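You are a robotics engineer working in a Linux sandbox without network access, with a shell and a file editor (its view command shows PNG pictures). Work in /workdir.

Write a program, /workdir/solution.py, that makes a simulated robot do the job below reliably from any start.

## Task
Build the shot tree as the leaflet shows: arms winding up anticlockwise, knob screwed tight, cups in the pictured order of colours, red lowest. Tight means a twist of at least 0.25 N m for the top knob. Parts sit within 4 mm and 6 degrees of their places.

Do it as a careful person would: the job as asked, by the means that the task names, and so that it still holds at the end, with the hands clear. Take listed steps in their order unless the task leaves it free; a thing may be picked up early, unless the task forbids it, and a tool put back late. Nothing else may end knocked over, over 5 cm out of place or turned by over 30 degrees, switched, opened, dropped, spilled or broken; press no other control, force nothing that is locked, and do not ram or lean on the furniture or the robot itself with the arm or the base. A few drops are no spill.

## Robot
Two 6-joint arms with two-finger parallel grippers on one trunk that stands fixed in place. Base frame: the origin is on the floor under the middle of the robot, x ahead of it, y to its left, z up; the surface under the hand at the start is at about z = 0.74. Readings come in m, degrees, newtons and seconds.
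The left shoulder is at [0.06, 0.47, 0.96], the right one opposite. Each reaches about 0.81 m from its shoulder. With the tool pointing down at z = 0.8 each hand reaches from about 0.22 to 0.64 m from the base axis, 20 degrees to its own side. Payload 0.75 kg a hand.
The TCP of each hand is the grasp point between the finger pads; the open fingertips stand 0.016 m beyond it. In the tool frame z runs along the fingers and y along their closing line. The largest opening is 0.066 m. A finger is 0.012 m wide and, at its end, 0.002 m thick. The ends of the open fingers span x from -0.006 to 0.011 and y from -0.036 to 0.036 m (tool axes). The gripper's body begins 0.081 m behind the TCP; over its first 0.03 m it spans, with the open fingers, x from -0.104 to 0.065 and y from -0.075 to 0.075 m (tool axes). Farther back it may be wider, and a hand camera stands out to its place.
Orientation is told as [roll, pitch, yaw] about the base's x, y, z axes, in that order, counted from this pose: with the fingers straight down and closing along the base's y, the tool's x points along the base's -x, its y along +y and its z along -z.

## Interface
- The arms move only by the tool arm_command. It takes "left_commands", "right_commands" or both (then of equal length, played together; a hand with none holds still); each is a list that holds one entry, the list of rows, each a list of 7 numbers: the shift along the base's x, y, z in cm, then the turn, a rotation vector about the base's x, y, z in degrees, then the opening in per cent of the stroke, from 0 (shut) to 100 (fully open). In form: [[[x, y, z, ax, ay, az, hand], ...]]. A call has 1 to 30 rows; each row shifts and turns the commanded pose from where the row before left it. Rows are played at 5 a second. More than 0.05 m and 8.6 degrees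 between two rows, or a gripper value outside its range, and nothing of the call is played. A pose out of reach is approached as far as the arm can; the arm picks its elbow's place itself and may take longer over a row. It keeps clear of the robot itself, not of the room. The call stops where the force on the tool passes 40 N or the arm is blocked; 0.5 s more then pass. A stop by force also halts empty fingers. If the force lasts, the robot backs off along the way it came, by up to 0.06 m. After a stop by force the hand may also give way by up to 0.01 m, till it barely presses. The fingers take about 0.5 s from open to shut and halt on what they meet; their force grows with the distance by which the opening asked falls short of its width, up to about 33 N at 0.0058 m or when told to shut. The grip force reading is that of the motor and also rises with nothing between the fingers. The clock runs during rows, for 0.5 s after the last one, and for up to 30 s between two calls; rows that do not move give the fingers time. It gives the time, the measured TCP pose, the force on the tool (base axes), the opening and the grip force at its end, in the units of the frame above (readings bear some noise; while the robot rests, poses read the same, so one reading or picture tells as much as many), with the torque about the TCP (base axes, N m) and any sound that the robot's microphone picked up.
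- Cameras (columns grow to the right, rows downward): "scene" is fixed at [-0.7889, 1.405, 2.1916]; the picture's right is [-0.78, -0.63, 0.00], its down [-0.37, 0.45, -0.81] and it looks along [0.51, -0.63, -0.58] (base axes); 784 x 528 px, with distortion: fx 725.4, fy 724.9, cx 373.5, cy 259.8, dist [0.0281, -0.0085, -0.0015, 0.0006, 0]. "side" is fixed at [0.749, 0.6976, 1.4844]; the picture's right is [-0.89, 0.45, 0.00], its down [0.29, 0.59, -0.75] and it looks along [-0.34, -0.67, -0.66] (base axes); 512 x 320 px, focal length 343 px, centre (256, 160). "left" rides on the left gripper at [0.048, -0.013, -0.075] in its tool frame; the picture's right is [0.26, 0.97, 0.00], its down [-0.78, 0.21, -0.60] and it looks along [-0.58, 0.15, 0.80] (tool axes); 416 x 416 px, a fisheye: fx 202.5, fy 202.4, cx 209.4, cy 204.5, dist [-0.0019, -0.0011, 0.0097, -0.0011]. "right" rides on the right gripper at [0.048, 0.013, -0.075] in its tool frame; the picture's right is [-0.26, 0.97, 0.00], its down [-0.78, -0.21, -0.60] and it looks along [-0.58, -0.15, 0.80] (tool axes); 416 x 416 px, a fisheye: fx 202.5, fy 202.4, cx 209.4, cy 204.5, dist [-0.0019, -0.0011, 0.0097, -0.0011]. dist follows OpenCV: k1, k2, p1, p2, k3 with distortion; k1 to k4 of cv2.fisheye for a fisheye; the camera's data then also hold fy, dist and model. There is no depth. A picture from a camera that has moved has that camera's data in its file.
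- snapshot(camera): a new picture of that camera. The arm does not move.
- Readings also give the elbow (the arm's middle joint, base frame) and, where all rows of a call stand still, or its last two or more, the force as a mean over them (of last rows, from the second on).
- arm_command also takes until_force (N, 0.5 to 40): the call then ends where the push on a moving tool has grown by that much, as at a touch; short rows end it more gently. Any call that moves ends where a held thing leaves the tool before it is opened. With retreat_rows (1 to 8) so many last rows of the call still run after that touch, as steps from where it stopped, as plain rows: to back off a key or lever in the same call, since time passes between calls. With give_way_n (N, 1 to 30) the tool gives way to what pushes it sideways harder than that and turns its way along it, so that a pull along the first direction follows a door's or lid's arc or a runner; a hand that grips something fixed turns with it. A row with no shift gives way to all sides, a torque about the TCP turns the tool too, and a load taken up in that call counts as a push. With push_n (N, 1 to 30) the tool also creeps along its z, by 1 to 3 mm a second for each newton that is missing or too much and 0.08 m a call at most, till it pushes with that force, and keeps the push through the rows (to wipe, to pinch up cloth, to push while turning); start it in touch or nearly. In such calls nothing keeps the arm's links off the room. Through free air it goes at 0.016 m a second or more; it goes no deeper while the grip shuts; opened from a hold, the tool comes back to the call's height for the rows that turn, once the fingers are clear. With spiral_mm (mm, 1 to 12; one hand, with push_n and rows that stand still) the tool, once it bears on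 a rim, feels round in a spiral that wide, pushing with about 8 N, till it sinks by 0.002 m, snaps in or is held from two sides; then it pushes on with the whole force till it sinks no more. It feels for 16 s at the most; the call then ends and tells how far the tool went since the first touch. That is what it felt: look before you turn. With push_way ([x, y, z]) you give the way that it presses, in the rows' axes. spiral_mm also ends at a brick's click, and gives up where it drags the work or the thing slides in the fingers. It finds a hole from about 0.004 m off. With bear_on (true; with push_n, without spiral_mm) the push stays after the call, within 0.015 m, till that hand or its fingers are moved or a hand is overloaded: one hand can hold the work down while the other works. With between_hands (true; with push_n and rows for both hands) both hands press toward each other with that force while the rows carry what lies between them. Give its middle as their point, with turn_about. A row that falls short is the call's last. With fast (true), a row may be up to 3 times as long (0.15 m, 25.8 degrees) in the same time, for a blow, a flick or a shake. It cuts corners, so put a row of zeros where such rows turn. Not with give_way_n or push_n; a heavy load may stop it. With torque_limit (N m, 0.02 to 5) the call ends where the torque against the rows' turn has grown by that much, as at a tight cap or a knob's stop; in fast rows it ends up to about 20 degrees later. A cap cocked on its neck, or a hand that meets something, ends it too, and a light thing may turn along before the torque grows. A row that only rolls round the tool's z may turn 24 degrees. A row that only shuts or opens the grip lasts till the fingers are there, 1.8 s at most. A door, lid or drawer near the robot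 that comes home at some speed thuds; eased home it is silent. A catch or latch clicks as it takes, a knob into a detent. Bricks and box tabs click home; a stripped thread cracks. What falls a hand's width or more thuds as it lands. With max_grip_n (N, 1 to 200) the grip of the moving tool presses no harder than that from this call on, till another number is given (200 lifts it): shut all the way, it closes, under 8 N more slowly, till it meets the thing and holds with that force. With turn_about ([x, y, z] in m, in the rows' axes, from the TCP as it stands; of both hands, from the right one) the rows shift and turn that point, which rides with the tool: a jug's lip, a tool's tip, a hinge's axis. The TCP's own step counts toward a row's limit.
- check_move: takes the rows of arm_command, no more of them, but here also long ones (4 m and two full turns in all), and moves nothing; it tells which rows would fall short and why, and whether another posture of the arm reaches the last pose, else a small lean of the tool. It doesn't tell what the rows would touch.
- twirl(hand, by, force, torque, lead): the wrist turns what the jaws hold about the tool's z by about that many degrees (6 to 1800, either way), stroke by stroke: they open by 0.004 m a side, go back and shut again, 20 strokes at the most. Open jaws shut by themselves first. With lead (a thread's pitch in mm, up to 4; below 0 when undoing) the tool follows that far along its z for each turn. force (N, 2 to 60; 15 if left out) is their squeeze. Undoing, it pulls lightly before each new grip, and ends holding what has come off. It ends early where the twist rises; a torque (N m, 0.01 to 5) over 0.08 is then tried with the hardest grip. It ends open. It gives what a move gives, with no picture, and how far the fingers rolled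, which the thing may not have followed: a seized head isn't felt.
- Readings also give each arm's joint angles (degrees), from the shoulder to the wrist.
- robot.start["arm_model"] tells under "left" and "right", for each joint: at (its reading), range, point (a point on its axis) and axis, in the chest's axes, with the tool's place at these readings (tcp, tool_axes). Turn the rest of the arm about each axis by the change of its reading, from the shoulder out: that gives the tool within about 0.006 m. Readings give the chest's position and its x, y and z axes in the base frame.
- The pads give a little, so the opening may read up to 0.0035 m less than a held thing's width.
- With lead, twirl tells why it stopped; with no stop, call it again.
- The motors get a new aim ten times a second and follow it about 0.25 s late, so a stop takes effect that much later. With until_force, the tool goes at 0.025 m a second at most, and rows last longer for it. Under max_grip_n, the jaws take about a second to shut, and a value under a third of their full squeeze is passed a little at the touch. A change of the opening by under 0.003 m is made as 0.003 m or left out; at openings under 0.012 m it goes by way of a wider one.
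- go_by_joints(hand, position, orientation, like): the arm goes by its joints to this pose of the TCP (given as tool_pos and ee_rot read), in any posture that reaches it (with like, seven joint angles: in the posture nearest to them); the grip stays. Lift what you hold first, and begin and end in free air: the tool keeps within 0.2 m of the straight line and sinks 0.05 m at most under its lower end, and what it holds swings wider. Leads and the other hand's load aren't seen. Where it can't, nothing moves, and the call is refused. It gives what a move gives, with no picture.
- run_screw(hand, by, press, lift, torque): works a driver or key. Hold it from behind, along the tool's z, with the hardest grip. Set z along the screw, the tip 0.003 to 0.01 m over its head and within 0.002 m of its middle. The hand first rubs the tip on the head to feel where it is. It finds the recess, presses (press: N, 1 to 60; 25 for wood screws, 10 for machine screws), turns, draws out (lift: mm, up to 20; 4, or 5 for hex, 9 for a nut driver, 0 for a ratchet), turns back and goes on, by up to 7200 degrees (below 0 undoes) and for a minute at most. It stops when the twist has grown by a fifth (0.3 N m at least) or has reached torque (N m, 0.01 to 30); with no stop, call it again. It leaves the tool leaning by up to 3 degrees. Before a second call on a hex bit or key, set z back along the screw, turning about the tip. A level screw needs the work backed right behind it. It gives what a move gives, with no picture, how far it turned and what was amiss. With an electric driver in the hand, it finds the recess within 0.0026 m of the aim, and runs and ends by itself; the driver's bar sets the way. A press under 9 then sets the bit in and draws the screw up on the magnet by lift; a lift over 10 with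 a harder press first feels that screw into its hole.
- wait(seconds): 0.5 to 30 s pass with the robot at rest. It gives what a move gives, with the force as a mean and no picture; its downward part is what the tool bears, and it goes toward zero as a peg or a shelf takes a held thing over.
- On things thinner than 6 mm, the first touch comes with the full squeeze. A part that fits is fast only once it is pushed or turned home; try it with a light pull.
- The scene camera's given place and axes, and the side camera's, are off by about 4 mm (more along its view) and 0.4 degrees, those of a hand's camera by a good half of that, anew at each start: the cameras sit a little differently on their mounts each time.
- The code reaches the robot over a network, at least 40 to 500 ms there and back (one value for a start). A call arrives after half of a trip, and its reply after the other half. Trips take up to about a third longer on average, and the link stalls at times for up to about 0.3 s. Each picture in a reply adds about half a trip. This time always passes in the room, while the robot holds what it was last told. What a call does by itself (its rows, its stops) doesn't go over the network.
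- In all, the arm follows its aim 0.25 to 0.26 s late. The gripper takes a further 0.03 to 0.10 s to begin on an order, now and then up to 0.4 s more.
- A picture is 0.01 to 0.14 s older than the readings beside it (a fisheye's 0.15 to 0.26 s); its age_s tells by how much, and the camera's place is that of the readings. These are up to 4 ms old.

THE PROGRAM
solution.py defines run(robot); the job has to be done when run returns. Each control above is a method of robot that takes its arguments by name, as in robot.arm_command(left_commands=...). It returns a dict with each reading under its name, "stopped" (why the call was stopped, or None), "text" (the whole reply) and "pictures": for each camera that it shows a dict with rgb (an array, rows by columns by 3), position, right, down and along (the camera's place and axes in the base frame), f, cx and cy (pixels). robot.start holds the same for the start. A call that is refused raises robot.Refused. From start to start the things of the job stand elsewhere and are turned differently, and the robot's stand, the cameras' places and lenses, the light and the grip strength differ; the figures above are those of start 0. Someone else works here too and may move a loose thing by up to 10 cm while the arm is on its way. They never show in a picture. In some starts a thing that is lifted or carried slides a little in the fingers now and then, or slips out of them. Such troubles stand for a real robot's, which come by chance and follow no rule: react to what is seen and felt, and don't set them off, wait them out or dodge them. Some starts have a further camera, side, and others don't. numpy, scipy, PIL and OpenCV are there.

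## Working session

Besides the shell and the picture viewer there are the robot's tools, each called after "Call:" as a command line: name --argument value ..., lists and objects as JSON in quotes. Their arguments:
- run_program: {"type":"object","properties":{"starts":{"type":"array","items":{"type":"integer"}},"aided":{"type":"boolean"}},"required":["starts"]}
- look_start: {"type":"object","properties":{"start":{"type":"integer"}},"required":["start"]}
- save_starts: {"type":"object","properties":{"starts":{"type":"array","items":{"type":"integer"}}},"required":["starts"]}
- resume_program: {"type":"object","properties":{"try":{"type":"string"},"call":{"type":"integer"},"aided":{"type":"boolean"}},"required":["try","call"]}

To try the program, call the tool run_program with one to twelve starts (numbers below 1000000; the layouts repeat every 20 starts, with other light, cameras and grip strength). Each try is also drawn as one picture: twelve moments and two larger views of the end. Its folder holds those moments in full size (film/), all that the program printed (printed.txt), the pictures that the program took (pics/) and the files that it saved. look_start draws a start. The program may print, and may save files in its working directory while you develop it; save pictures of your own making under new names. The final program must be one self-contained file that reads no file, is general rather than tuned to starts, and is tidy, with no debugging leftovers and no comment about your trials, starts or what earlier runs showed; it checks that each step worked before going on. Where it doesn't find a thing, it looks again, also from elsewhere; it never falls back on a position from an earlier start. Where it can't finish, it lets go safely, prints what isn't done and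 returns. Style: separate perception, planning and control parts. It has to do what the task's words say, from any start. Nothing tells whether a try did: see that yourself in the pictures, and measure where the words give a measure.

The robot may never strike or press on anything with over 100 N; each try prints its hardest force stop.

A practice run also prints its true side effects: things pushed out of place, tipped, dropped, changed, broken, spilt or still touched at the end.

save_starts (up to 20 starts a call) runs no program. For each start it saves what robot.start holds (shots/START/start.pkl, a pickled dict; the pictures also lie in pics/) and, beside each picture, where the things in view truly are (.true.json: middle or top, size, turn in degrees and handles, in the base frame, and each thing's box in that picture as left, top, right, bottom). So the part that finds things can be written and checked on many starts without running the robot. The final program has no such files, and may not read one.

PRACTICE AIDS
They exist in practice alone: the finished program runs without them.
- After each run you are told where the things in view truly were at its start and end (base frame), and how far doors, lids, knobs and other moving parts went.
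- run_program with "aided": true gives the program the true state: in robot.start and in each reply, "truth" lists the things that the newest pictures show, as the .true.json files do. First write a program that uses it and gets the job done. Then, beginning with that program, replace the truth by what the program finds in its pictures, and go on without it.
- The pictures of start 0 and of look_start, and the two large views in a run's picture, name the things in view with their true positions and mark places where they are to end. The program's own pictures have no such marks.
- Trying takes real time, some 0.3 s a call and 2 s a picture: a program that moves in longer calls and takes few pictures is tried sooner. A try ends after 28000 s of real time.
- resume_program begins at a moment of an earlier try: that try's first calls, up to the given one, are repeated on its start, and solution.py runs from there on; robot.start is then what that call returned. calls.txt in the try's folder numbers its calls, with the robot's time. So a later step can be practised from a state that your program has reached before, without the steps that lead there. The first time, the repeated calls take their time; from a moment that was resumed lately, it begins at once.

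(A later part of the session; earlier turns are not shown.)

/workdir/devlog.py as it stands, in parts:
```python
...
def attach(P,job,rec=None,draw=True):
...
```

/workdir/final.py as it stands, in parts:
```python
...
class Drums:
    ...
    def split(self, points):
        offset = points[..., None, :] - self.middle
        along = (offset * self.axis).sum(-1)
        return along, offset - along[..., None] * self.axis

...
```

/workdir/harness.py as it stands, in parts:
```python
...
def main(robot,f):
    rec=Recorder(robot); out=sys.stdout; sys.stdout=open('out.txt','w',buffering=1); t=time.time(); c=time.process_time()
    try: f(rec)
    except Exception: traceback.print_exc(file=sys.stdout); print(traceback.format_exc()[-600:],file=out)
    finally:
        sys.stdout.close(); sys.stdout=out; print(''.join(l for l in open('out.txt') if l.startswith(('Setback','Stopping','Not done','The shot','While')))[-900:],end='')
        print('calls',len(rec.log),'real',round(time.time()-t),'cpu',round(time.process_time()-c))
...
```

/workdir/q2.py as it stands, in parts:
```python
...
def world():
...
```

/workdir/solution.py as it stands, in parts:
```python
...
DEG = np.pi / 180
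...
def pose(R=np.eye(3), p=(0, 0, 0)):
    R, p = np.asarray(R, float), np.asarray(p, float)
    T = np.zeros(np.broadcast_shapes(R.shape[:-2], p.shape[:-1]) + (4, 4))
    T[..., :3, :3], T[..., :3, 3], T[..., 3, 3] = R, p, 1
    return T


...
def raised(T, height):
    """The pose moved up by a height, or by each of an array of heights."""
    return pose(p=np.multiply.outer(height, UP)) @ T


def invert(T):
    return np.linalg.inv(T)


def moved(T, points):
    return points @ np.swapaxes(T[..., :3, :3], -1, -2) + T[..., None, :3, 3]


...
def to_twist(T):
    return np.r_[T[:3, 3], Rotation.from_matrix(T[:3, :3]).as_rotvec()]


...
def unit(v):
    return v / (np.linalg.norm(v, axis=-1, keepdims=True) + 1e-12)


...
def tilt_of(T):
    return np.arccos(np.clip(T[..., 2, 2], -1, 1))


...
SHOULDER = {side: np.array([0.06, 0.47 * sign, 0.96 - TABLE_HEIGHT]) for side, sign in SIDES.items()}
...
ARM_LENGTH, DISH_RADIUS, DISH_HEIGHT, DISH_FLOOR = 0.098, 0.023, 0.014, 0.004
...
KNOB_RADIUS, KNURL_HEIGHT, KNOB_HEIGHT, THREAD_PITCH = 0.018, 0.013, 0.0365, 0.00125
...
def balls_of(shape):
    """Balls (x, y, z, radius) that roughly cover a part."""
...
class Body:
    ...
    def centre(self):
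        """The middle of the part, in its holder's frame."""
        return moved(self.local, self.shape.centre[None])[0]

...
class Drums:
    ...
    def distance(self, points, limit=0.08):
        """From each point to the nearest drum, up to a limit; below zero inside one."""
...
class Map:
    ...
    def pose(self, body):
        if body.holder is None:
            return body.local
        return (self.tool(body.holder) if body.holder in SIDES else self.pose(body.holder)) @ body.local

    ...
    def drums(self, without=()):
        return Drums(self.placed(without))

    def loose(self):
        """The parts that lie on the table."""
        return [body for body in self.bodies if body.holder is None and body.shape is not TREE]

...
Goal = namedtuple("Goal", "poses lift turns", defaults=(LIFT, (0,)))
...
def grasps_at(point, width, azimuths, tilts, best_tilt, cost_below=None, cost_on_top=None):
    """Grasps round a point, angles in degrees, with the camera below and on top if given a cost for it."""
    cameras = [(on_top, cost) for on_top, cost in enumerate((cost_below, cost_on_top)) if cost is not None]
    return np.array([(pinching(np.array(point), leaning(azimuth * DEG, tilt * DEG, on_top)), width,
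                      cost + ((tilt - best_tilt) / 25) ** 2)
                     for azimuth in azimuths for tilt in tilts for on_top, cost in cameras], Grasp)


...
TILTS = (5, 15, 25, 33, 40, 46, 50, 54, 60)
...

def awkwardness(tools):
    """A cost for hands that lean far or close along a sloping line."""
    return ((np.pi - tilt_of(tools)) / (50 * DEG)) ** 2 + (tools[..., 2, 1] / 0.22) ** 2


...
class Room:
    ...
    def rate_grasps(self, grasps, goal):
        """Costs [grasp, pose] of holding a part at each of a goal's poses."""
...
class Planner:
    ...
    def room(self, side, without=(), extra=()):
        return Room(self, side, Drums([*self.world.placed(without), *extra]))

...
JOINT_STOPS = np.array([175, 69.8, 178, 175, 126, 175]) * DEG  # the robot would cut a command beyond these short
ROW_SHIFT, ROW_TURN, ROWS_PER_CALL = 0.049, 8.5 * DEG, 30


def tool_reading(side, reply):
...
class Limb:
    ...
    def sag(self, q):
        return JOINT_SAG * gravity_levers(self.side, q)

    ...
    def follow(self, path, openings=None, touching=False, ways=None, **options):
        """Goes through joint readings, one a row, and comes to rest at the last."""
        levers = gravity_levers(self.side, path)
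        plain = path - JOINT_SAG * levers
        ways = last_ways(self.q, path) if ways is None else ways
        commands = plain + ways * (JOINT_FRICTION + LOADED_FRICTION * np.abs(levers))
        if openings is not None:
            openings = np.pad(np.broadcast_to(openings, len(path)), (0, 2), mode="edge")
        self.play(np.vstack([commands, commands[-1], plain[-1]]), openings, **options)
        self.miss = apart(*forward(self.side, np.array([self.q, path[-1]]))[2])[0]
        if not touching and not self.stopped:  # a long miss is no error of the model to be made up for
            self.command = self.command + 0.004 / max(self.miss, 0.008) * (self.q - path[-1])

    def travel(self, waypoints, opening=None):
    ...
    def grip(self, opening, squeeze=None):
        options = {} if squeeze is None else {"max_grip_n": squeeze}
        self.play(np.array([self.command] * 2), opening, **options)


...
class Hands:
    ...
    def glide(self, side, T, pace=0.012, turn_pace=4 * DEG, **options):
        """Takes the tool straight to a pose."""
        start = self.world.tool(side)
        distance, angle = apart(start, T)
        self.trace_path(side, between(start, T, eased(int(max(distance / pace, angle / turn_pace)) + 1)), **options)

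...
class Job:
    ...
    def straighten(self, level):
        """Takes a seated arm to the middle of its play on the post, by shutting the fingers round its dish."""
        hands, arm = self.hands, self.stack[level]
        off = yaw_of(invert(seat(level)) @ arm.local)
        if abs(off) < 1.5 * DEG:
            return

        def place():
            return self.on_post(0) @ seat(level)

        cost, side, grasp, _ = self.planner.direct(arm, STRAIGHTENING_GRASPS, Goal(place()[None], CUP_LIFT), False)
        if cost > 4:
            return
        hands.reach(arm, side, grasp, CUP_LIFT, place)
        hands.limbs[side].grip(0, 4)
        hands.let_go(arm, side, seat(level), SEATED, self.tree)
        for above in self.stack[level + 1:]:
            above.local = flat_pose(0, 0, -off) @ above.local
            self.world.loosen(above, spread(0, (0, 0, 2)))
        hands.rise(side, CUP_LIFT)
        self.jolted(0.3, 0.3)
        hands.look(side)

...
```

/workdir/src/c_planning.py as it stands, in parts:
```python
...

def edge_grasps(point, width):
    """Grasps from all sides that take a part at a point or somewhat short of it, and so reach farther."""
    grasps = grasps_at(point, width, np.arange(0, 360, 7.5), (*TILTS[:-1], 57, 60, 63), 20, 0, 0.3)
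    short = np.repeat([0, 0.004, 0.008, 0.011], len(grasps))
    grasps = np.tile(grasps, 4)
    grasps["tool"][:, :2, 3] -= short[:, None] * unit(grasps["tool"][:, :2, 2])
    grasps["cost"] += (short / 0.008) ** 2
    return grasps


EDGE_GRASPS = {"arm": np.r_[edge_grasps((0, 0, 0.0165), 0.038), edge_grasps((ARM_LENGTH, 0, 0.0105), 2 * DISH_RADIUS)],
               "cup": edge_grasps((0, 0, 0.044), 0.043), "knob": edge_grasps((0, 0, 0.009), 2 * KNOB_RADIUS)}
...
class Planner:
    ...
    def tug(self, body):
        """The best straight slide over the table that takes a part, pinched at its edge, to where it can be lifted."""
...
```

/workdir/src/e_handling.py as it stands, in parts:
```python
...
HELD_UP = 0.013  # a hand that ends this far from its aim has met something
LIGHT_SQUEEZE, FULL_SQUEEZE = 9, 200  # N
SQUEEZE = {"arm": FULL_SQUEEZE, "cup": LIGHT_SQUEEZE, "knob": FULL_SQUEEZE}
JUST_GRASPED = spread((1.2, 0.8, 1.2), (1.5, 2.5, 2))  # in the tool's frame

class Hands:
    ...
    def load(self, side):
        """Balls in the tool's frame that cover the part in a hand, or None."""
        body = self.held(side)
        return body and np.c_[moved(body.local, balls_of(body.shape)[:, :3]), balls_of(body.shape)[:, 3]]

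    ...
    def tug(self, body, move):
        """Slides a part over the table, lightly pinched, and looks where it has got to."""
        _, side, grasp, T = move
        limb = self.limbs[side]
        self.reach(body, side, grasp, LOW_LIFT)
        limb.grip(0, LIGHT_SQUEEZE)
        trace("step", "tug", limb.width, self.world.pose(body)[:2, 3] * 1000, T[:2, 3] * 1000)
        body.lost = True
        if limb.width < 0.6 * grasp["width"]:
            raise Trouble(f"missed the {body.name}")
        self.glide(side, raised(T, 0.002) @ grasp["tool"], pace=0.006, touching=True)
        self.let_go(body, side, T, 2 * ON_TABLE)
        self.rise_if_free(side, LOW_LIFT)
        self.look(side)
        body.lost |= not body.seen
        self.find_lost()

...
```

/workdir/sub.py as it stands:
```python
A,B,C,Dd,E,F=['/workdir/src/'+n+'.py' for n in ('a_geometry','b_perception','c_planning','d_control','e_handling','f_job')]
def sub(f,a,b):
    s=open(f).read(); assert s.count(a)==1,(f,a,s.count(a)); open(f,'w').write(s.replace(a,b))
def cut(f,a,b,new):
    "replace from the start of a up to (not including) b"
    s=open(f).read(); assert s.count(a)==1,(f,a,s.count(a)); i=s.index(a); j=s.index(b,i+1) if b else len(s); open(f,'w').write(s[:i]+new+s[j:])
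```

```bash
cd /workdir; python3 - <<'EOF'
import pickle,glob,re,numpy as np,harness
P=harness.load()
S=pickle.load(open('states/at_1217_250.pkl','rb'))
print('saved right command',S['limbs']['right'][0]/P.DEG,'posture',S['posture']['right']/P.DEG,'PARK',P.PARK/P.DEG)
big=[];n=0
for f in sorted(glob.glob('runs/0[34]*/out.txt')):
    for l in open(f):
        m=re.match(r'\s+travel c(\d+) (\w) \[(.*)\]',l)
        if m:
            v=np.abs(np.array(m[3].split(),float)); n+=1
            if v[:3].max()>2.6 or v.max()>5: big.append((f[5:-8],m[1],m[2],v))
print(n,len(big))
for b in big[:40]: print(*b)
EOF
```

```text
saved right command [  0.   -30.36 109.6    0.    89.94   0.  ] posture [41.02 45.73 38.61  1.3  75.39 -4.53] PARK [  0. -30. 110.   0.  90.   0.]
4052 16
030_start303 314 l [3.99 1.25 0.89 0.76 1.05 2.34]
030_start309 69 r [0.01 1.06 4.21 0.18 1.86 0.09]
030_start309 72 r [ 0.36  3.15 10.4   0.65  4.25  5.07]
031_start419 259 r [0.12 1.55 3.36 0.3  2.43 0.63]
032_start514 333 l [2.17 1.61 5.32 0.27 1.2  2.06]
032_start514 339 l [1.57 1.19 3.64 4.09 1.61 6.12]
032_start514 343 l [0.08 0.85 5.34 0.7  3.33 0.31]
032_start514 346 l [0.26 1.64 5.79 0.5  3.71 1.23]
032_start514 351 l [0.11 0.51 2.9  0.23 2.18 0.15]
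034_start713 260 r [0.1  1.11 2.84 0.37 2.38 0.3 ]
035_start802 777 r [0.13 1.07 3.79 0.03 2.14 2.25]
044_start1217 5 r [41.47 87.27 93.89  1.55  4.84  5.84]
044_start1217 79 r [24.64 35.62 72.47  3.55  3.56 21.52]
044_start1217 81 r [28.42 22.3  49.83 22.04 11.34 96.56]
044_start1217 84 r [ 22.84  17.16  39.23   8.73  24.59 140.11]
044_start1217 87 r [ 30.48  16.68  21.35  48.89  11.31 136.44]
```

```bash
cd /workdir; cat > ed10.py <<'EOF'
from sub import *
sub(Dd,'''ROW_SHIFT, ROW_TURN, ROWS_PER_CALL = 0.049, 8.5 * DEG, 30
''','''ROW_SHIFT, ROW_TURN, ROWS_PER_CALL = 0.049, 8.5 * DEG, 30
ASTRAY = 0.08  # an arm that rests this far from its aim without a stop has been told another pose than was meant
''')
sub(Dd,'''        if not touching and not self.stopped:  # a long miss is no error of the model to be made up for
            self.command = self.command + 0.004 / max(self.miss, 0.008) * (self.q - path[-1])
''','''        if touching or self.stopped:
            return
        if self.miss > ASTRAY:
            self.command, self.stopped = self.q - self.sag(self.q), "it came to rest far from its aim"
        else:  # only a short miss is an error of the model to be made up for
            self.command = self.command + 0.004 / max(self.miss, 0.008) * (self.q - path[-1])
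''')
EOF
PYTHONPATH=. python3 ed10.py; cat > dev_tugs.py <<'EOF'
import os; os.environ['OMP_NUM_THREADS']=os.environ['OPENBLAS_NUM_THREADS']='1'
import sys; sys.path.insert(0,'/workdir')
import harness, devlog, cv2, numpy as np
cv2.setNumThreads(1)
P=harness.load(); D=P.DEG
def inject(job,robot):
    "practice only: tugs with the shallowest pinches"
    rng=np.random.default_rng(int(abs(robot.start['left_tool_pos'][0]*1e4+robot.start['right_tool_pos'][1]*1e7)))
    H=job.hands; W=job.world; Pl=job.planner; queue=['ring','dish','cup','knob','ring','dish','cup','ring','dish','knob']; ALL=dict(P.EDGE_GRASPS); done=[]
    def step():
        k=queue.pop(0); name='arm' if k in('ring','dish') else k; G=ALL[name]; n=len(G)
        if name=='arm': G=G[:n//2] if k=='ring' else G[n//2:]
        G=G[3*len(G)//4:]; G=G[P.tilt_of(G['tool'])<131*D]; P.EDGE_GRASPS[name]=G[rng.random(len(G))<0.25]
        far=lambda b:-min(np.hypot(*(b.centre()[:2]-P.SHOULDER[s][:2])) for s in P.SIDES)
        for b in sorted((b for b in W.loose() if b.shape.name==name and (b not in done or name=='knob')),key=far):
            m=Pl.tug(b)
            if m.side:
                way=(m.pose-b.local)[:3,3]; T=P.pose(p=P.unit(way)*0.05)@b.local; balls=P.balls_of(b.shape)
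                if (W.drums([b]).distance(P.moved(T,balls[:,:3]))-balls[:,3]).min()>0.004 and np.isfinite(Pl.room(m.side,[b]).rate_grasps(m.grasp[None],P.Goal(T[None],P.LOW_LIFT))[0,0]): m=m._replace(pose=T)
                done.append(b); print('TUG',k,b.name,'%.3f'%-far(b)); H.tug(b,m); print('TUGGED off',P.to_twist(P.invert(m.pose)@b.local)/np.r_[[1e-3]*3,[D]*3]); break
    job.to_do=lambda:[('tug',step)]*len(queue); job.inspect=lambda:[]
def job(robot):
    def start(kind,*a):
        if kind=='job': devlog.attach(P,a[0],robot); inject(a[0],robot)
    P.trace=start
    P.run(robot)
def run(robot): harness.main(robot,job)
EOF
rm -rf old/src_045; cp -r src old/src_045; cp dev_tugs.py solution.py
```

```text
(no output)
```

Call:
run_program --starts '[1211,1217]'

```text
start 1211: the program ran to its end; ended at 455 s after 167 calls; force stops 0; side effects: none; picture: runs/045_start1211/film.png
truly, at the start (base frame, m): tree arm middle [0.323, 0.012, 0.75], turned -91.0 degrees; red shot cup middle [0.652, -0.467, 0.768], turned 75.0 degrees; tree arm middle [0.328, -0.334, 0.75], turned -93.0 degrees; orange shot cup middle [0.386, 0.232, 0.768], turned 69.0 degrees; tree arm middle [0.362, -0.158, 0.75], turned 58.0 degrees; yellow shot cup middle [0.467, -0.527, 0.768], turned -163.0 degrees; tree arm middle [0.426, -0.328, 0.75], turned -92.0 degrees; green shot cup middle [0.528, 0.093, 0.768], turned 138.0 degrees; tree arm middle [0.671, -0.087, 0.75], turned -79.0 degrees; teal shot cup middle [0.583, -0.513, 0.768], turned 176.0 degrees; tree arm middle [0.527, -0.302, 0.75], turned 85.0 degrees; blue shot cup middle [0.393, 0.158, 0.768], turned -153.0 degrees; tree arm middle [0.655, 0.239, 0.75], turned -27.0 degrees; purple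 shot cup middle [0.375, -0.457, 0.768], turned 104.0 degrees; tree arm middle [0.62, -0.339, 0.75], turned -96.0 degrees; pink shot cup middle [0.479, 0.286, 0.768], turned 1.0 degrees
truly, at the end (base frame, m): tree arm middle [0.332, -0.01, 0.75], turned -112.0 degrees; red shot cup middle [0.702, -0.468, 0.768], turned 76.0 degrees; tree arm middle [0.328, -0.334, 0.75], turned -93.0 degrees; orange shot cup middle [0.386, 0.232, 0.768], turned 69.0 degrees; tree arm middle [0.361, -0.108, 0.75], turned 58.0 degrees; yellow shot cup middle [0.467, -0.527, 0.768], turned -163.0 degrees; tree arm middle [0.426, -0.328, 0.75], turned -92.0 degrees; green shot cup middle [0.579, 0.095, 0.768], turned 137.0 degrees; tree arm middle [0.677, -0.075, 0.75], turned -70.0 degrees; teal shot cup middle [0.583, -0.513, 0.768], turned 176.0 degrees; tree arm middle [0.476, -0.285, 0.75], turned 90.0 degrees; blue shot cup middle [0.393, 0.158, 0.768], turned -153.0 degrees; tree arm middle [0.705, 0.24, 0.75], turned -27.0 degrees; purple shot cup middle [0.375, -0.457, 0.768], turned 104.0 degrees; tree arm middle [0.625, -0.348, 0.75], turned -105.0 degrees; pink shot cup middle [0.479, 0.286, 0.768], turned 1.0 degrees
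Setback: missed the arm
Setback: missed the knob
Setback: missed the arm
Setback: missed the arm
Setback: the right arm was stopped: stopped in row 7 (right hand): the held thing left the tool; the commanded pose is now the measured one
The shot tree is built.
calls 168 real 295 cpu 64

start 1217: the program ran to its end; ended at 431 s after 171 calls; force stops 0; side effects: none; picture: runs/045_start1217/film.png
truly, at the start (base frame, m): tree arm middle [0.305, 0.285, 0.75], turned -85.0 degrees; red shot cup middle [0.539, -0.325, 0.768], turned 71.0 degrees; tree arm middle [0.292, -0.219, 0.75], turned -84.0 degrees; orange shot cup middle [0.393, 0.364, 0.768], turned -179.0 degrees; tree arm middle [0.659, 0.075, 0.75], turned 20.0 degrees; yellow shot cup middle [0.287, -0.343, 0.768], turned 159.0 degrees; tree arm middle [0.421, -0.254, 0.75], turned -63.0 degrees; green shot cup middle [0.529, 0.42, 0.768], turned 132.0 degrees; tree arm middle [0.668, 0.251, 0.75], turned 91.0 degrees; teal shot cup middle [0.561, -0.413, 0.768], turned 106.0 degrees; tree arm middle [0.313, -0.033, 0.75], turned 60.0 degrees; blue shot cup middle [0.407, 0.163, 0.768], turned 104.0 degrees; tree arm middle [0.508, 0.222, 0.75], turned 112.0 degrees; purple shot cup middle [0.411, -0.388, 0.768], turned -138.0 degrees; tree arm middle [0.63, -0.162, 0.75], turned -101.0 degrees; pink shot cup middle [0.645, 0.398, 0.768], turned -107.0 degrees
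truly, at the end (base frame, m): tree arm middle [0.305, 0.285, 0.75], turned -85.0 degrees; red shot cup middle [0.539, -0.325, 0.768], turned 71.0 degrees; tree arm middle [0.292, -0.219, 0.75], turned -84.0 degrees; orange shot cup middle [0.393, 0.364, 0.768], turned -179.0 degrees; tree arm middle [0.657, 0.069, 0.75], turned 31.0 degrees; yellow shot cup middle [0.287, -0.343, 0.768], turned 159.0 degrees; tree arm middle [0.435, -0.269, 0.75], turned -53.0 degrees; green shot cup middle [0.529, 0.42, 0.768], turned 132.0 degrees; tree arm middle [0.669, 0.243, 0.75], turned 99.0 degrees; teal shot cup middle [0.571, -0.404, 0.768], turned 102.0 degrees; tree arm middle [0.327, -0.033, 0.75], turned 59.0 degrees; blue shot cup middle [0.407, 0.163, 0.768], turned 104.0 degrees; tree arm middle [0.507, 0.208, 0.75], turned 122.0 degrees; purple shot cup middle [0.411, -0.388, 0.768], turned -138.0 degrees; tree arm middle [0.64, -0.162, 0.75], turned -89.0 degrees; pink shot cup middle [0.65, 0.41, 0.768], turned -107.0 degrees
Setback: missed the arm
Setback: missed the arm
Setback: missed the arm
Setback: missed the arm
Setback: the right arm was stopped: stopped in row 3 (right hand): the held thing left the tool; the commanded pose is now the measured one
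The shot tree is built.
calls 172 real 291 cpu 72
```

```bash
cd /workdir; cp final.py solution.py; for s in 1211 1217; do grep "TUG\| tug \|reach\|TROUBLE" runs/045_start$s/out.txt | grep -v ===== | cut -c1-130; echo; done
```

```text
TUG ring arm 0.643
c43 reach arm left tilt 50 below az -45 cost 3.3
c49 tug 0.0359 [615.06 259.63] [665.09 259.62]
TUGGED off [-0.86  0.7   0.    0.   -0.   -0.27]
TUG dish arm 0.725
c53 reach arm right tilt 50 below az 120 dish cost 4.3
c59 tug 0.0 [667.24 -40.36] [631.92 -75.68]
c59 TROUBLE missed the arm
TUG cup green cup 0.607
c66 reach green cup left tilt 50 below az 15 cost 3.3
c75 tug 0.0406 [533.99  90.12] [583.97  90.09]
TUGGED off [ 0.25  2.11 -0.01  0.03 -0.01  0.  ]
TUG knob knob 0.690
c80 reach knob right tilt 54 below az -15 cost 4.4
c86 tug 0.0 [ 706.89 -228.72] [ 692.95 -228.65]
c86 TROUBLE missed the knob
TUG ring arm 0.580
c98 reach arm right tilt 50 below az 60 cost 3.3
c104 tug 0.0 [ 630.75 -291.33] [ 680.8  -291.31]
c104 TROUBLE missed the arm
TUG dish arm 0.532
c110 reach arm left tilt 50 below az -22 dish cost 3.3
c116 tug 0.0117 [328.66  59.95] [378.6   60.15]
c116 TROUBLE missed the arm
TUG cup red cup 0.598
c123 reach red cup right tilt 50 below az -60 cost 3.3
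c129 tug 0.0408 [ 657.62 -471.35] [ 707.63 -471.38]
TUGGED off [-0.16 -0.69 -0.01 -0.06  0.05  0.  ]
TUG ring arm 0.499
c134 reach arm right tilt 50 below az -173 cost 3.3
c141 tug 0.0359 [ 527.92 -357.81] [ 481.72 -338.77]
TUGGED off [-1.67 -0.39  0.02 -0.02  0.    5.29]
TUG dish arm 0.434
c145 reach arm right tilt 50 below az 15 dish cost 3.3
c153 tug 0.0442 [ 339.98 -205.11] [ 340.12 -155.16]
TUGGED off [-0.98  1.95  0.02  0.   -0.04 -0.61]
TUG knob knob 0.702
c157 reach knob right tilt 50 below az 0 cost 5.2
c163 tug 0.0351 [ 720.6  -231.96] [ 670.81 -231.92]
c164 TROUBLE the right arm was stopped: stopped in row 7 (right hand): the held thing left the tool; the commanded pose is now the

TUG ring arm 0.722
c42 reach arm left tilt 57 below az -98 cost 5.1
c47 tug 0.0 [618.06  58.11] [618.49 108.97]
c47 TROUBLE missed the arm
TUG dish arm 0.656
c54 reach arm right tilt 50 below az 98 dish cost 3.4
c59 tug 0.0005 [ 647.55 -110.5 ] [ 601.38 -129.66]
c59 TROUBLE missed the arm
TUG cup pink cup 0.596
c65 reach pink cup left tilt 50 below az -75 cost 3.3
c73 tug 0.0407 [651.59 399.71] [656.84 412.55]
TUGGED off [ 0.28 -0.37  0.04  0.04 -0.11 -0.07]
TUG knob knob 0.439
c78 reach knob left tilt 50 below az 68 cost 3.4
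c84 tug 0.0352 [327.65 121.41] [346.82 167.7 ]
TUGGED off [-1.88 -1.37  0.05  0.03 -0.02  0.  ]
TUG ring arm 0.652
c89 reach arm left tilt 57 below az -142 cost 4.1
c95 tug 0.0223 [675.67 201.46] [629.43 220.59]
c95 TROUBLE missed the arm
TUG dish arm 0.519
c102 reach arm left tilt 50 below az 128 dish cost 4.1
c108 tug 0.0 [534.3  175.08] [498.91 139.75]
c108 TROUBLE missed the arm
TUG cup teal cup 0.513
c115 reach teal cup right tilt 50 below az 82 cost 3.5
c123 tug 0.04 [ 569.4  -412.45] [ 582.43 -407.34]
TUGGED off [-2.41  3.7  -0.01 -0.05 -0.02  0.11]
TUG ring arm 0.508
c128 reach arm left tilt 50 below az 180 cost 3.3
c137 tug 0.0359 [294.23 -76.79] [308.17 -76.82]
TUGGED off [-0.72 -0.55  0.02 -0.    0.01 -0.9 ]
TUG dish arm 0.428
c141 reach arm right tilt 50 below az 15 dish cost 3.3
c152 tug 0.0442 [ 405.54 -207.51] [ 455.53 -207.49]
c153 TROUBLE the right arm was stopped: stopped in row 3 (right hand): the held thing left the tool; the commanded pose is now the
TUG knob knob 0.416
c159 reach knob left tilt 50 below az 60 cost 3.3
c165 tug 0.032 [345.1  166.45] [350.51 179.46]
TUGGED off [ 1.72  4.25  0.05  0.02 -0.02 -0.02]
```

```bash
cd /workdir; cat > ed11.py <<'EOF'
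from sub import *
cut(C,'def edge_grasps(point, width):','def awkwardness','''def edge_grasps(point, width, most_short):
    """Grasps from all sides that take a part at a point or somewhat short of it, and so reach farther."""
    grasps = grasps_at(point, width, np.arange(0, 360, 7.5), (*TILTS[:-1], 57, 60, 63), 20, 0, 0.3)
    shares = np.repeat(np.linspace(0, 1, 4), len(grasps))
    grasps = np.tile(grasps, 4)
    grasps["tool"][:, :2, 3] -= most_short * shares[:, None] * unit(grasps["tool"][:, :2, 2])
    grasps["cost"] += 4 * shares ** 2
    return grasps


EDGE_GRASPS = {"arm": np.r_[edge_grasps((0, 0, 0.0165), 0.038, 0.007),
                            edge_grasps((ARM_LENGTH, 0, 0.0095), 2 * DISH_RADIUS, 0.008)],
               "cup": edge_grasps((0, 0, 0.044), 0.043, 0.012),
               "knob": edge_grasps((0, 0, 0.009), 2 * KNOB_RADIUS, 0.008)}


''')
EOF
PYTHONPATH=. python3 ed11.py; sed -i "s/queue=\[.*\]; ALL/queue=['ring','dish','knob','ring','dish','ring','dish','knob','ring','dish','cup']; ALL/" dev_tugs.py; sed -i "s/(b not in done or name=='knob')/(b not in done[-6:] or name=='knob')/" dev_tugs.py; cp -r src old/src_046; cp dev_tugs.py solution.py
```

```text
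(no output)
```

Call:
run_program --starts '[1211,1217]'

```text
start 1211: the program ran to its end; ended at 446 s after 174 calls; force stops 0; side effects: none; picture: runs/046_start1211/film.png
truly, at the start (base frame, m): tree arm middle [0.323, 0.012, 0.75], turned -91.0 degrees; red shot cup middle [0.652, -0.467, 0.768], turned 75.0 degrees; tree arm middle [0.328, -0.334, 0.75], turned -93.0 degrees; orange shot cup middle [0.386, 0.232, 0.768], turned 69.0 degrees; tree arm middle [0.362, -0.158, 0.75], turned 58.0 degrees; yellow shot cup middle [0.467, -0.527, 0.768], turned -163.0 degrees; tree arm middle [0.426, -0.328, 0.75], turned -92.0 degrees; green shot cup middle [0.528, 0.093, 0.768], turned 138.0 degrees; tree arm middle [0.671, -0.087, 0.75], turned -79.0 degrees; teal shot cup middle [0.583, -0.513, 0.768], turned 176.0 degrees; tree arm middle [0.527, -0.302, 0.75], turned 85.0 degrees; blue shot cup middle [0.393, 0.158, 0.768], turned -153.0 degrees; tree arm middle [0.655, 0.239, 0.75], turned -27.0 degrees; purple shot cup middle [0.375, -0.457, 0.768], turned 104.0 degrees; tree arm middle [0.62, -0.339, 0.75], turned -96.0 degrees; pink shot cup middle [0.479, 0.286, 0.768], turned 1.0 degrees
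truly, at the end (base frame, m): tree arm middle [0.37, 0.013, 0.75], turned -90.0 degrees; red shot cup middle [0.652, -0.467, 0.768], turned 75.0 degrees; tree arm middle [0.328, -0.334, 0.75], turned -93.0 degrees; orange shot cup middle [0.386, 0.232, 0.768], turned 69.0 degrees; tree arm middle [0.327, -0.116, 0.75], turned 60.0 degrees; yellow shot cup middle [0.467, -0.527, 0.768], turned -163.0 degrees; tree arm middle [0.426, -0.328, 0.75], turned -92.0 degrees; green shot cup middle [0.578, 0.093, 0.768], turned 141.0 degrees; tree arm middle [0.674, -0.082, 0.75], turned -77.0 degrees; teal shot cup middle [0.583, -0.513, 0.768], turned 176.0 degrees; tree arm middle [0.575, -0.302, 0.75], turned 85.0 degrees; blue shot cup middle [0.393, 0.158, 0.768], turned -153.0 degrees; tree arm middle [0.717, 0.256, 0.75], turned -20.0 degrees; purple shot cup middle [0.375, -0.457, 0.768], turned 104.0 degrees; tree arm middle [0.663, -0.337, 0.75], turned -109.0 degrees; pink shot cup middle [0.479, 0.286, 0.768], turned 1.0 degrees
Setback: the right arm was stopped: stopped in row 5 (right hand): the held thing left the tool; the commanded pose is now the measured one
Setback: the right arm was stopped: stopped in row 4 (right hand): the held thing left the tool; the commanded pose is now the measured one
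Setback: the right arm was stopped: stopped in row 5 (right hand): the held thing left the tool; the commanded pose is now the measured one
The shot tree is built.
calls 175 real 302 cpu 64

start 1217: the program ran to its end; ended at 439 s after 178 calls; force stops 0; side effects: none; picture: runs/046_start1217/film.png
truly, at the start (base frame, m): tree arm middle [0.305, 0.285, 0.75], turned -85.0 degrees; red shot cup middle [0.539, -0.325, 0.768], turned 71.0 degrees; tree arm middle [0.292, -0.219, 0.75], turned -84.0 degrees; orange shot cup middle [0.393, 0.364, 0.768], turned -179.0 degrees; tree arm middle [0.659, 0.075, 0.75], turned 20.0 degrees; yellow shot cup middle [0.287, -0.343, 0.768], turned 159.0 degrees; tree arm middle [0.421, -0.254, 0.75], turned -63.0 degrees; green shot cup middle [0.529, 0.42, 0.768], turned 132.0 degrees; tree arm middle [0.668, 0.251, 0.75], turned 91.0 degrees; teal shot cup middle [0.561, -0.413, 0.768], turned 106.0 degrees; tree arm middle [0.313, -0.033, 0.75], turned 60.0 degrees; blue shot cup middle [0.407, 0.163, 0.768], turned 104.0 degrees; tree arm middle [0.508, 0.222, 0.75], turned 112.0 degrees; purple shot cup middle [0.411, -0.388, 0.768], turned -138.0 degrees; tree arm middle [0.63, -0.162, 0.75], turned -101.0 degrees; pink shot cup middle [0.645, 0.398, 0.768], turned -107.0 degrees
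truly, at the end (base frame, m): tree arm middle [0.305, 0.285, 0.75], turned -85.0 degrees; red shot cup middle [0.539, -0.325, 0.768], turned 71.0 degrees; tree arm middle [0.292, -0.219, 0.75], turned -84.0 degrees; orange shot cup middle [0.393, 0.364, 0.768], turned -179.0 degrees; tree arm middle [0.615, 0.106, 0.75], turned 20.0 degrees; yellow shot cup middle [0.287, -0.343, 0.768], turned 159.0 degrees; tree arm middle [0.472, -0.254, 0.75], turned -64.0 degrees; green shot cup middle [0.529, 0.42, 0.768], turned 132.0 degrees; tree arm middle [0.623, 0.271, 0.75], turned 90.0 degrees; teal shot cup middle [0.561, -0.413, 0.768], turned 106.0 degrees; tree arm middle [0.321, -0.032, 0.75], turned 63.0 degrees; blue shot cup middle [0.39, 0.088, 0.768], turned 106.0 degrees; tree arm middle [0.503, 0.209, 0.75], turned 123.0 degrees; purple shot cup middle [0.411, -0.388, 0.768], turned -138.0 degrees; tree arm middle [0.569, -0.183, 0.75], turned -102.0 degrees; pink shot cup middle [0.694, 0.398, 0.768], turned -107.0 degrees
Setback: missed the arm
The shot tree is built.
calls 179 real 312 cpu 69
```

```bash
cd /workdir; cp final.py solution.py; for s in 1211 1217; do grep "TUG\| tug \|reach\|TROUBLE" runs/046_start$s/out.txt | grep -v ===== | cut -c1-110; echo; done; grep -A12 "^c5. reach arm right tilt 50 below az 120" runs/046_start1211/out.txt | cut -c1-160
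```

```text
TUG ring arm 0.643
c43 reach arm left tilt 50 below az -45 cost 5.4
c49 tug 0.0359 [614.87 259.66] [664.9  259.65]
TUGGED off [-1.97  1.63  0.    0.01  0.01  0.28]
TUG dish arm 0.724
c53 reach arm right tilt 50 below az 120 dish cost 6.4
c59 tug 0.0455 [666.91 -40.36] [631.61 -75.65]
c60 TROUBLE the right arm was stopped: stopped in row 5 (right hand): the held thing left the tool; the comman
TUG knob knob 0.690
c67 reach knob right tilt 54 below az -15 cost 6.6
c75 tug 0.0354 [ 706.27 -228.77] [ 692.49 -228.71]
TUGGED off [-0.49 -0.04  0.06 -0.06 -0.01 -0.  ]
TUG ring arm 0.580
c80 reach arm right tilt 50 below az 75 cost 5.4
c87 tug 0.0359 [ 630.59 -291.2 ] [ 680.58 -291.15]
TUGGED off [ -0.12   3.87  -0.04  -0.03   0.02 -13.3 ]
TUG dish arm 0.532
c91 reach arm left tilt 50 below az -38 dish cost 5.4
c98 tug 0.0445 [328.51  60.5 ] [378.42  60.53]
TUGGED off [-0.29 -2.25  0.09  0.1   0.05  0.1 ]
TUG ring arm 0.499
c102 reach arm right tilt 50 below az -22 cost 5.4
c109 tug 0.0385 [ 527.65 -357.41] [ 577.67 -357.4 ]
TUGGED off [-0.18  2.03 -0.01 -0.02  0.01 -0.36]
TUG dish arm 0.434
c113 reach arm right tilt 50 below az 30 dish cost 5.7
c118 tug 0.0445 [ 339.84 -205.12] [ 304.46 -169.58]
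TUGGED off [ 5.19  0.17  0.12 -0.06  0.05  2.64]
TUG knob knob 0.676
c122 reach knob right tilt 54 below az -8 cost 8.2
c130 tug 0.0351 [ 691.79 -228.74] [ 697.18 -215.82]
c131 TROUBLE the right arm was stopped: stopped in row 4 (right hand): the held thing left the tool; the comma
TUG ring arm 0.688
c137 reach arm left tilt 50 below az -38 cost 5.4
c143 tug 0.0359 [663.17 261.75] [673.14 271.58]
TUGGED off [-0.1  -1.09 -0.01 -0.    0.01  6.62]
TUG dish arm 0.725
c147 reach arm right tilt 50 below az 120 dish cost 7.8
c153 tug 0.0424 [665.08 -38.85] [629.83 -74.19]
c154 TROUBLE the right arm was stopped: stopped in row 5 (right hand): the held thing left the tool; the comma
TUG cup green cup 0.607
c161 reach green cup left tilt 50 below az -98 cost 5.4
c168 tug 0.0403 [533.59  90.02] [583.51  90.05]
TUGGED off [-0.43 -0.24 -0.01 -0.02 -0.06 -0.01]

TUG ring arm 0.721
c42 reach arm left tilt 57 below az -98 cost 7.2
c47 tug 0.0361 [616.81  58.35] [617.55 109.48]
TUGGED off [-1.46 -1.91 -0.02  0.04 -0.02 -0.22]
TUG dish arm 0.655
c51 reach arm right tilt 50 below az 98 dish cost 5.5
c59 tug 0.0446 [ 646.01 -110.9 ] [ 599.85 -130.06]
TUGGED off [ 0.54 -0.28 -0.01 -0.02  0.   -0.6 ]
TUG knob knob 0.439
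c63 reach knob left tilt 50 below az 68 cost 5.5
c69 tug 0.0354 [326.15 121.25] [345.33 167.6 ]
TUGGED off [ 1.32  1.08  0.04  0.03 -0.03  0.01]
TUG ring arm 0.651
c74 reach arm left tilt 57 below az -142 cost 6.2
c82 tug 0.0363 [674.22 201.21] [627.93 220.28]
TUGGED off [ 0.45  0.07  0.01  0.01 -0.11 -0.73]
TUG dish arm 0.518
c86 reach arm left tilt 50 below az 120 dish cost 5.5
c91 tug 0.0 [532.93 174.89] [482.7  174.97]
c91 TROUBLE missed the arm
TUG ring arm 0.507
c98 reach arm right tilt 50 below az 105 cost 5.4
c105 tug 0.0375 [292.86 -76.44] [306.94 -76.43]
TUGGED off [-2.25  2.43 -0.04 -0.01 -0.02  3.37]
TUG dish arm 0.426
c109 reach arm right tilt 50 below az -22 dish cost 5.4
c115 tug 0.0444 [ 404.2  -207.12] [ 454.15 -207.2 ]
TUGGED off [ 0.37  1.3  -0.01  0.03  0.05 -0.32]
TUG knob knob 0.416
c119 reach knob left tilt 50 below az 68 cost 5.4
c126 tug 0.0354 [347.09 169.29] [341.77 182.26]
TUGGED off [-0.48  0.68  0.05  0.04 -0.   -0.09]
TUG ring arm 0.696
c144 reach arm left tilt 50 below az -90 cost 5.5
c149 tug 0.0359 [617.24 107.88] [571.16  88.88]
TUGGED off [ 0.71  0.06 -0.03  0.   -0.    0.22]
TUG dish arm 0.605
c153 reach arm right tilt 50 below az 112 dish cost 8.8
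c159 tug 0.0444 [ 599.56 -129.54] [ 585.47 -129.35]
TUGGED off [ 1.64 -0.05 -0.   -0.    0.   -0.29]
TUG cup pink cup 0.595
c163 reach pink cup left tilt 50 below az 38 cost 5.4
c173 tug 0.0403 [650.75 399.78] [700.67 399.78]
TUGGED off [-1.48  0.14 -0.01 -0.02 -0.02 -0.01]

c53 reach arm right tilt 50 below az 120 dish cost 6.4
   travel c54 l [ 0.29  0.27 -0.43  0.03  0.16  0.39]
   travel c55 r [ 0.07 -0.3   0.61 -0.49 -0.34  0.65]
   look c56  n 2
   path c57 r at [ 673.87 -146.01   20.84] err [-0.16  0.16  0.7 ] [-0.04 -0.3   0.03] F [-1.5 -0.8 -0.1] T [-0.02  0.03  0.06] w 62.9
   look c58  n 2
   align [0.08 0.56 0.25]
c59 tug 0.0455 [666.91 -40.36] [631.61 -75.65]
c60 TROUBLE the right arm was stopped: stopped in row 5 (right hand): the held thing left the tool; the commanded pose is now the measured one
Setback: the right arm was stopped: stopped in row 5 (right hand): the held thing left the tool; the commanded pose is now the measured one
   path c62 r at [ 650.95 -167.08   51.41] err [-2.75 -0.76 -7.51] [-0.15  0.78 -0.12] F [ 2.2  0.4 -1.2] T [-0.01  0.02  0.04] w 51.7
c62 search arm
   travel c63 r [-0.07  0.14 -0.43  0.07  0.26 -0.09]
```

```bash
cd /workdir; cat > ed12.py <<'EOF'
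from sub import *
sub(E,'''        self.glide(side, raised(T, 0.002) @ grasp["tool"], pace=0.006, touching=True)
''','''        start, end = self.world.tool(side), T @ grasp["tool"]
        for tool in (raised(start, 0.006), raised(end, 0.006), end):  # pressed on the table, it would pull loose
            self.glide(side, tool, pace=0.008, touching=True)
''')
sub(E,'''"""Slides a part over the table, lightly pinched, and looks where it has got to."""''','''"""Draws a lightly pinched part along just over the table, and looks where it has got to."""''')
EOF
PYTHONPATH=. python3 ed12.py; cp -r src old/src_047; cp dev_tugs.py solution.py
```

```text
(no output)
```

Call:
run_program --starts '[1211,1210]'

```text
start 1211: the program ran to its end; ended at 469 s after 192 calls; force stops 0; side effects: none; picture: runs/047_start1211/film.png
truly, at the start (base frame, m): tree arm middle [0.323, 0.012, 0.75], turned -91.0 degrees; red shot cup middle [0.652, -0.467, 0.768], turned 75.0 degrees; tree arm middle [0.328, -0.334, 0.75], turned -93.0 degrees; orange shot cup middle [0.386, 0.232, 0.768], turned 69.0 degrees; tree arm middle [0.362, -0.158, 0.75], turned 58.0 degrees; yellow shot cup middle [0.467, -0.527, 0.768], turned -163.0 degrees; tree arm middle [0.426, -0.328, 0.75], turned -92.0 degrees; green shot cup middle [0.528, 0.093, 0.768], turned 138.0 degrees; tree arm middle [0.671, -0.087, 0.75], turned -79.0 degrees; teal shot cup middle [0.583, -0.513, 0.768], turned 176.0 degrees; tree arm middle [0.527, -0.302, 0.75], turned 85.0 degrees; blue shot cup middle [0.393, 0.158, 0.768], turned -153.0 degrees; tree arm middle [0.655, 0.239, 0.75], turned -27.0 degrees; purple shot cup middle [0.375, -0.457, 0.768], turned 104.0 degrees; tree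 arm middle [0.62, -0.339, 0.75], turned -96.0 degrees; pink shot cup middle [0.479, 0.286, 0.768], turned 1.0 degrees
truly, at the end (base frame, m): tree arm middle [0.37, 0.011, 0.75], turned -87.0 degrees; red shot cup middle [0.652, -0.467, 0.768], turned 75.0 degrees; tree arm middle [0.328, -0.334, 0.75], turned -93.0 degrees; orange shot cup middle [0.386, 0.232, 0.768], turned 69.0 degrees; tree arm middle [0.373, -0.148, 0.75], turned 72.0 degrees; yellow shot cup middle [0.467, -0.527, 0.768], turned -163.0 degrees; tree arm middle [0.426, -0.328, 0.75], turned -92.0 degrees; green shot cup middle [0.58, 0.091, 0.768], turned 141.0 degrees; tree arm middle [0.67, -0.068, 0.75], turned -71.0 degrees; teal shot cup middle [0.583, -0.513, 0.768], turned 176.0 degrees; tree arm middle [0.529, -0.286, 0.75], turned 88.0 degrees; blue shot cup middle [0.393, 0.158, 0.768], turned -153.0 degrees; tree arm middle [0.713, 0.254, 0.75], turned -24.0 degrees; purple shot cup middle [0.375, -0.457, 0.768], turned 104.0 degrees; tree arm middle [0.663, -0.337, 0.75], turned -110.0 degrees; pink shot cup middle [0.479, 0.286, 0.768], turned 1.0 degrees
Setback: the right arm was stopped: stopped in row 2 (right hand): the held thing left the tool; the commanded pose is now the measured one
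Setback: the right arm was stopped: stopped in row 2 (right hand): the held thing left the tool; the commanded pose is now the measured one
Setback: the right arm was stopped: stopped in row 3 (right hand): the held thing left the tool; the commanded pose is now the measured one
The shot tree is built.
calls 193 real 322 cpu 64

start 1210: the program ran to its end; ended at 484 s after 182 calls; force stops 0; side effects: none; picture: runs/047_start1210/film.png
truly, at the start (base frame, m): tree arm middle [0.301, 0.194, 0.75], turned 77.0 degrees; red shot cup middle [0.547, -0.14, 0.768], turned 2.0 degrees; tree arm middle [0.288, -0.229, 0.75], turned -101.0 degrees; orange shot cup middle [0.383, 0.357, 0.768], turned 122.0 degrees; tree arm middle [0.394, 0.207, 0.75], turned 87.0 degrees; yellow shot cup middle [0.52, -0.447, 0.768], turned 77.0 degrees; tree arm middle [0.42, -0.187, 0.75], turned -87.0 degrees; green shot cup middle [0.482, 0.401, 0.768], turned 178.0 degrees; tree arm middle [0.524, 0.216, 0.75], turned -178.0 degrees; teal shot cup middle [0.502, -0.231, 0.768], turned -31.0 degrees; tree arm middle [0.546, -0.321, 0.75], turned 11.0 degrees; blue shot cup middle [0.568, 0.423, 0.768], turned -3.0 degrees; tree arm middle [0.625, 0.114, 0.75], turned 177.0 degrees; purple shot cup middle [0.384, -0.332, 0.768], turned -176.0 degrees; tree arm middle [0.633, -0.012, 0.75], turned 63.0 degrees; pink shot cup middle [0.616, 0.335, 0.768], turned 142.0 degrees
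truly, at the end (base frame, m): tree arm middle [0.346, 0.195, 0.75], turned 71.0 degrees; red shot cup middle [0.511, -0.105, 0.768], turned 1.0 degrees; tree arm middle [0.288, -0.229, 0.75], turned -101.0 degrees; orange shot cup middle [0.383, 0.357, 0.768], turned 122.0 degrees; tree arm middle [0.415, 0.203, 0.75], turned 79.0 degrees; yellow shot cup middle [0.52, -0.447, 0.768], turned 77.0 degrees; tree arm middle [0.374, -0.207, 0.75], turned -87.0 degrees; green shot cup middle [0.482, 0.401, 0.768], turned 178.0 degrees; tree arm middle [0.518, 0.228, 0.75], turned -178.0 degrees; teal shot cup middle [0.502, -0.231, 0.768], turned -31.0 degrees; tree arm middle [0.51, -0.356, 0.75], turned 11.0 degrees; blue shot cup middle [0.568, 0.423, 0.768], turned -3.0 degrees; tree arm middle [0.546, 0.166, 0.75], turned -179.0 degrees; purple shot cup middle [0.384, -0.332, 0.768], turned -176.0 degrees; tree arm middle [0.607, -0.022, 0.75], turned 62.0 degrees; pink shot cup middle [0.616, 0.335, 0.768], turned 142.0 degrees
The shot tree is built.
calls 183 real 337 cpu 71
```

```bash
cd /workdir; cp final.py solution.py; for s in 1211; do grep "TUG\| tug \|reach\|TROUBLE" runs/047_start$s/out.txt | grep -v ===== | cut -c1-110; echo; done; grep -c TUGGED runs/047_start1210/out.txt; grep -B3 -A4 "TROUBLE" runs/047_start1211/out.txt | cut -c1-160
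```

```text
TUG ring arm 0.643
c43 reach arm left tilt 50 below az -45 cost 5.4
c49 tug 0.0359 [615.12 259.76] [665.14 259.72]
TUGGED off [ 0.37  0.31  0.    0.01  0.01 -0.1 ]
TUG dish arm 0.724
c55 reach arm right tilt 50 below az 120 dish cost 6.4
c61 tug 0.0393 [667.03 -40.1 ] [631.72 -75.43]
c62 TROUBLE the right arm was stopped: stopped in row 2 (right hand): the held thing left the tool; the comman
TUG knob knob 0.690
c69 reach knob right tilt 54 below az -15 cost 6.7
c79 tug 0.0356 [ 706.47 -228.67] [ 692.72 -228.61]
TUGGED off [ 1.85 -0.06  0.05 -0.04 -0.01 -0.01]
TUG ring arm 0.580
c86 reach arm right tilt 50 below az 75 cost 5.4
c93 tug 0.0359 [ 630.62 -291.14] [ 680.66 -290.98]
TUGGED off [  0.01   5.47  -0.06  -0.02   0.03 -14.65]
TUG dish arm 0.532
c99 reach arm left tilt 50 below az -38 dish cost 5.4
c108 tug 0.0445 [328.67  60.27] [378.54  60.27]
TUGGED off [ 1.06 -5.16  0.08  0.08  0.07  3.  ]
TUG ring arm 0.499
c114 reach arm right tilt 50 below az -22 cost 5.4
c121 tug 0.0312 [ 527.53 -357.49] [ 577.64 -357.52]
c122 TROUBLE the right arm was stopped: stopped in row 2 (right hand): the held thing left the tool; the comma
TUG dish arm 0.435
c128 reach arm right tilt 50 below az 30 dish cost 5.7
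c134 tug 0.0429 [ 340.12 -204.65] [ 304.66 -169.18]
c135 TROUBLE the right arm was stopped: stopped in row 3 (right hand): the held thing left the tool; the comma
TUG knob knob 0.679
c142 reach knob right tilt 54 below az -8 cost 6.4
c147 tug 0.0354 [ 694.66 -228.58] [ 700.01 -215.7 ]
TUGGED off [ 1.91 -0.82  0.03  0.01 -0.02 -0.05]
TUG ring arm 0.690
c154 reach arm left tilt 50 below az -38 cost 5.4
c160 tug 0.0364 [665.29 259.44] [670.63 272.32]
TUGGED off [ 0.39 -0.59 -0.    0.01 -0.01  2.7 ]
TUG dish arm 0.737
c166 reach arm right tilt 50 below az 105 dish cost 9.8
c172 tug 0.0442 [668.59 -31.8 ] [658.9  -21.76]
TUGGED off [ 0.45 -0.41 -0.04 -0.04 -0.02 -0.03]
TUG cup green cup 0.607
c178 reach green cup left tilt 50 below az -98 cost 5.4
c184 tug 0.04 [533.87  90.18] [583.81  90.26]
TUGGED off [ 1.53 -2.07  0.   -0.02 -0.06 -0.03]

11
   look c60  n 2
   align [1.32 0.51 0.42]
c61 tug 0.0393 [667.03 -40.1 ] [631.72 -75.43]
c62 TROUBLE the right arm was stopped: stopped in row 2 (right hand): the held thing left the tool; the commanded pose is now the measured one
Setback: the right arm was stopped: stopped in row 2 (right hand): the held thing left the tool; the commanded pose is now the measured one
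   path c64 r at [ 671.8  -146.57   53.26] err [-2.21 -0.35 -9.3 ] [-0.01  0.27  0.03] F [ 0.2 -0.2 -0.5] T [-0.05 -0.02 -0.03] w 52.0
c64 search arm
   travel c65 r [ 0.03  0.73  0.42 -0.05 -0.35  0.24]
--
   look c120  n 6
   align [1.06 0.56 0.53]
c121 tug 0.0312 [ 527.53 -357.49] [ 577.64 -357.52]
c122 TROUBLE the right arm was stopped: stopped in row 2 (right hand): the held thing left the tool; the commanded pose is now the measured one
Setback: the right arm was stopped: stopped in row 2 (right hand): the held thing left the tool; the commanded pose is now the measured one
   path c124 r at [ 516.48 -369.17   68.02] err [-1.12 -0.14 -3.61] [-0.    0.29 -0.17] F [ 0.2 -1.3 -1.1] T [-0.11 -0.02 -0.1 ] w 52.0
c124 search arm
   travel c125 r [ 0.03  0.12 -0.15 -0.12  0.26  0.27]
--
   look c133 tre:0.22/0.63/5 n 6
   align [0.87 0.83 0.19]
c134 tug 0.0429 [ 340.12 -204.65] [ 304.66 -169.18]
c135 TROUBLE the right arm was stopped: stopped in row 3 (right hand): the held thing left the tool; the commanded pose is now the measured one
Setback: the right arm was stopped: stopped in row 3 (right hand): the held thing left the tool; the commanded pose is now the measured one
   path c137 r at [ 389.9  -138.39   60.58] err [-1.2  -1.49 -3.84] [-0.33  0.46 -0.36] F [ 1.6  0.1 -1. ] T [0.02 0.04 0.02] w 51.5
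c137 search arm
   travel c139 r [ 0.06  0.15 -0.18  0.06  0.01 -0.08]
```

```bash
cd /workdir; cat > ed13.py <<'EOF'
from sub import *
sub(E,'''        start, end = self.world.tool(side), T @ grasp["tool"]
        for tool in (raised(start, 0.006), raised(end, 0.006), end):  # pressed on the table, it would pull loose
            self.glide(side, tool, pace=0.008, touching=True)
''','''        self.glide(side, raised(T, 0.003) @ grasp["tool"], pace=0.008, touching=True)
''')
sub(E,'''"""Draws a lightly pinched part along just over the table, and looks where it has got to."""''','''"""Slides a lightly pinched part over the table, and looks where it has got to."""''')
sub(E,'''LIGHT_SQUEEZE, FULL_SQUEEZE = 9, 200  # N
SQUEEZE = {"arm": FULL_SQUEEZE, "cup": LIGHT_SQUEEZE, "knob": FULL_SQUEEZE}
''','''SQUEEZE, LIGHT_SQUEEZE = {"arm": 200, "cup": 9, "knob": 200}, 4  # N; 200 is the hardest grip
''')
sub(F,'''hands.limbs[side].grip(0, 4)''','''hands.limbs[side].grip(0, LIGHT_SQUEEZE)''')
EOF
PYTHONPATH=. python3 ed13.py; cp -r src old/src_048; cp dev_tugs.py solution.py
```

```text
(no output)
```

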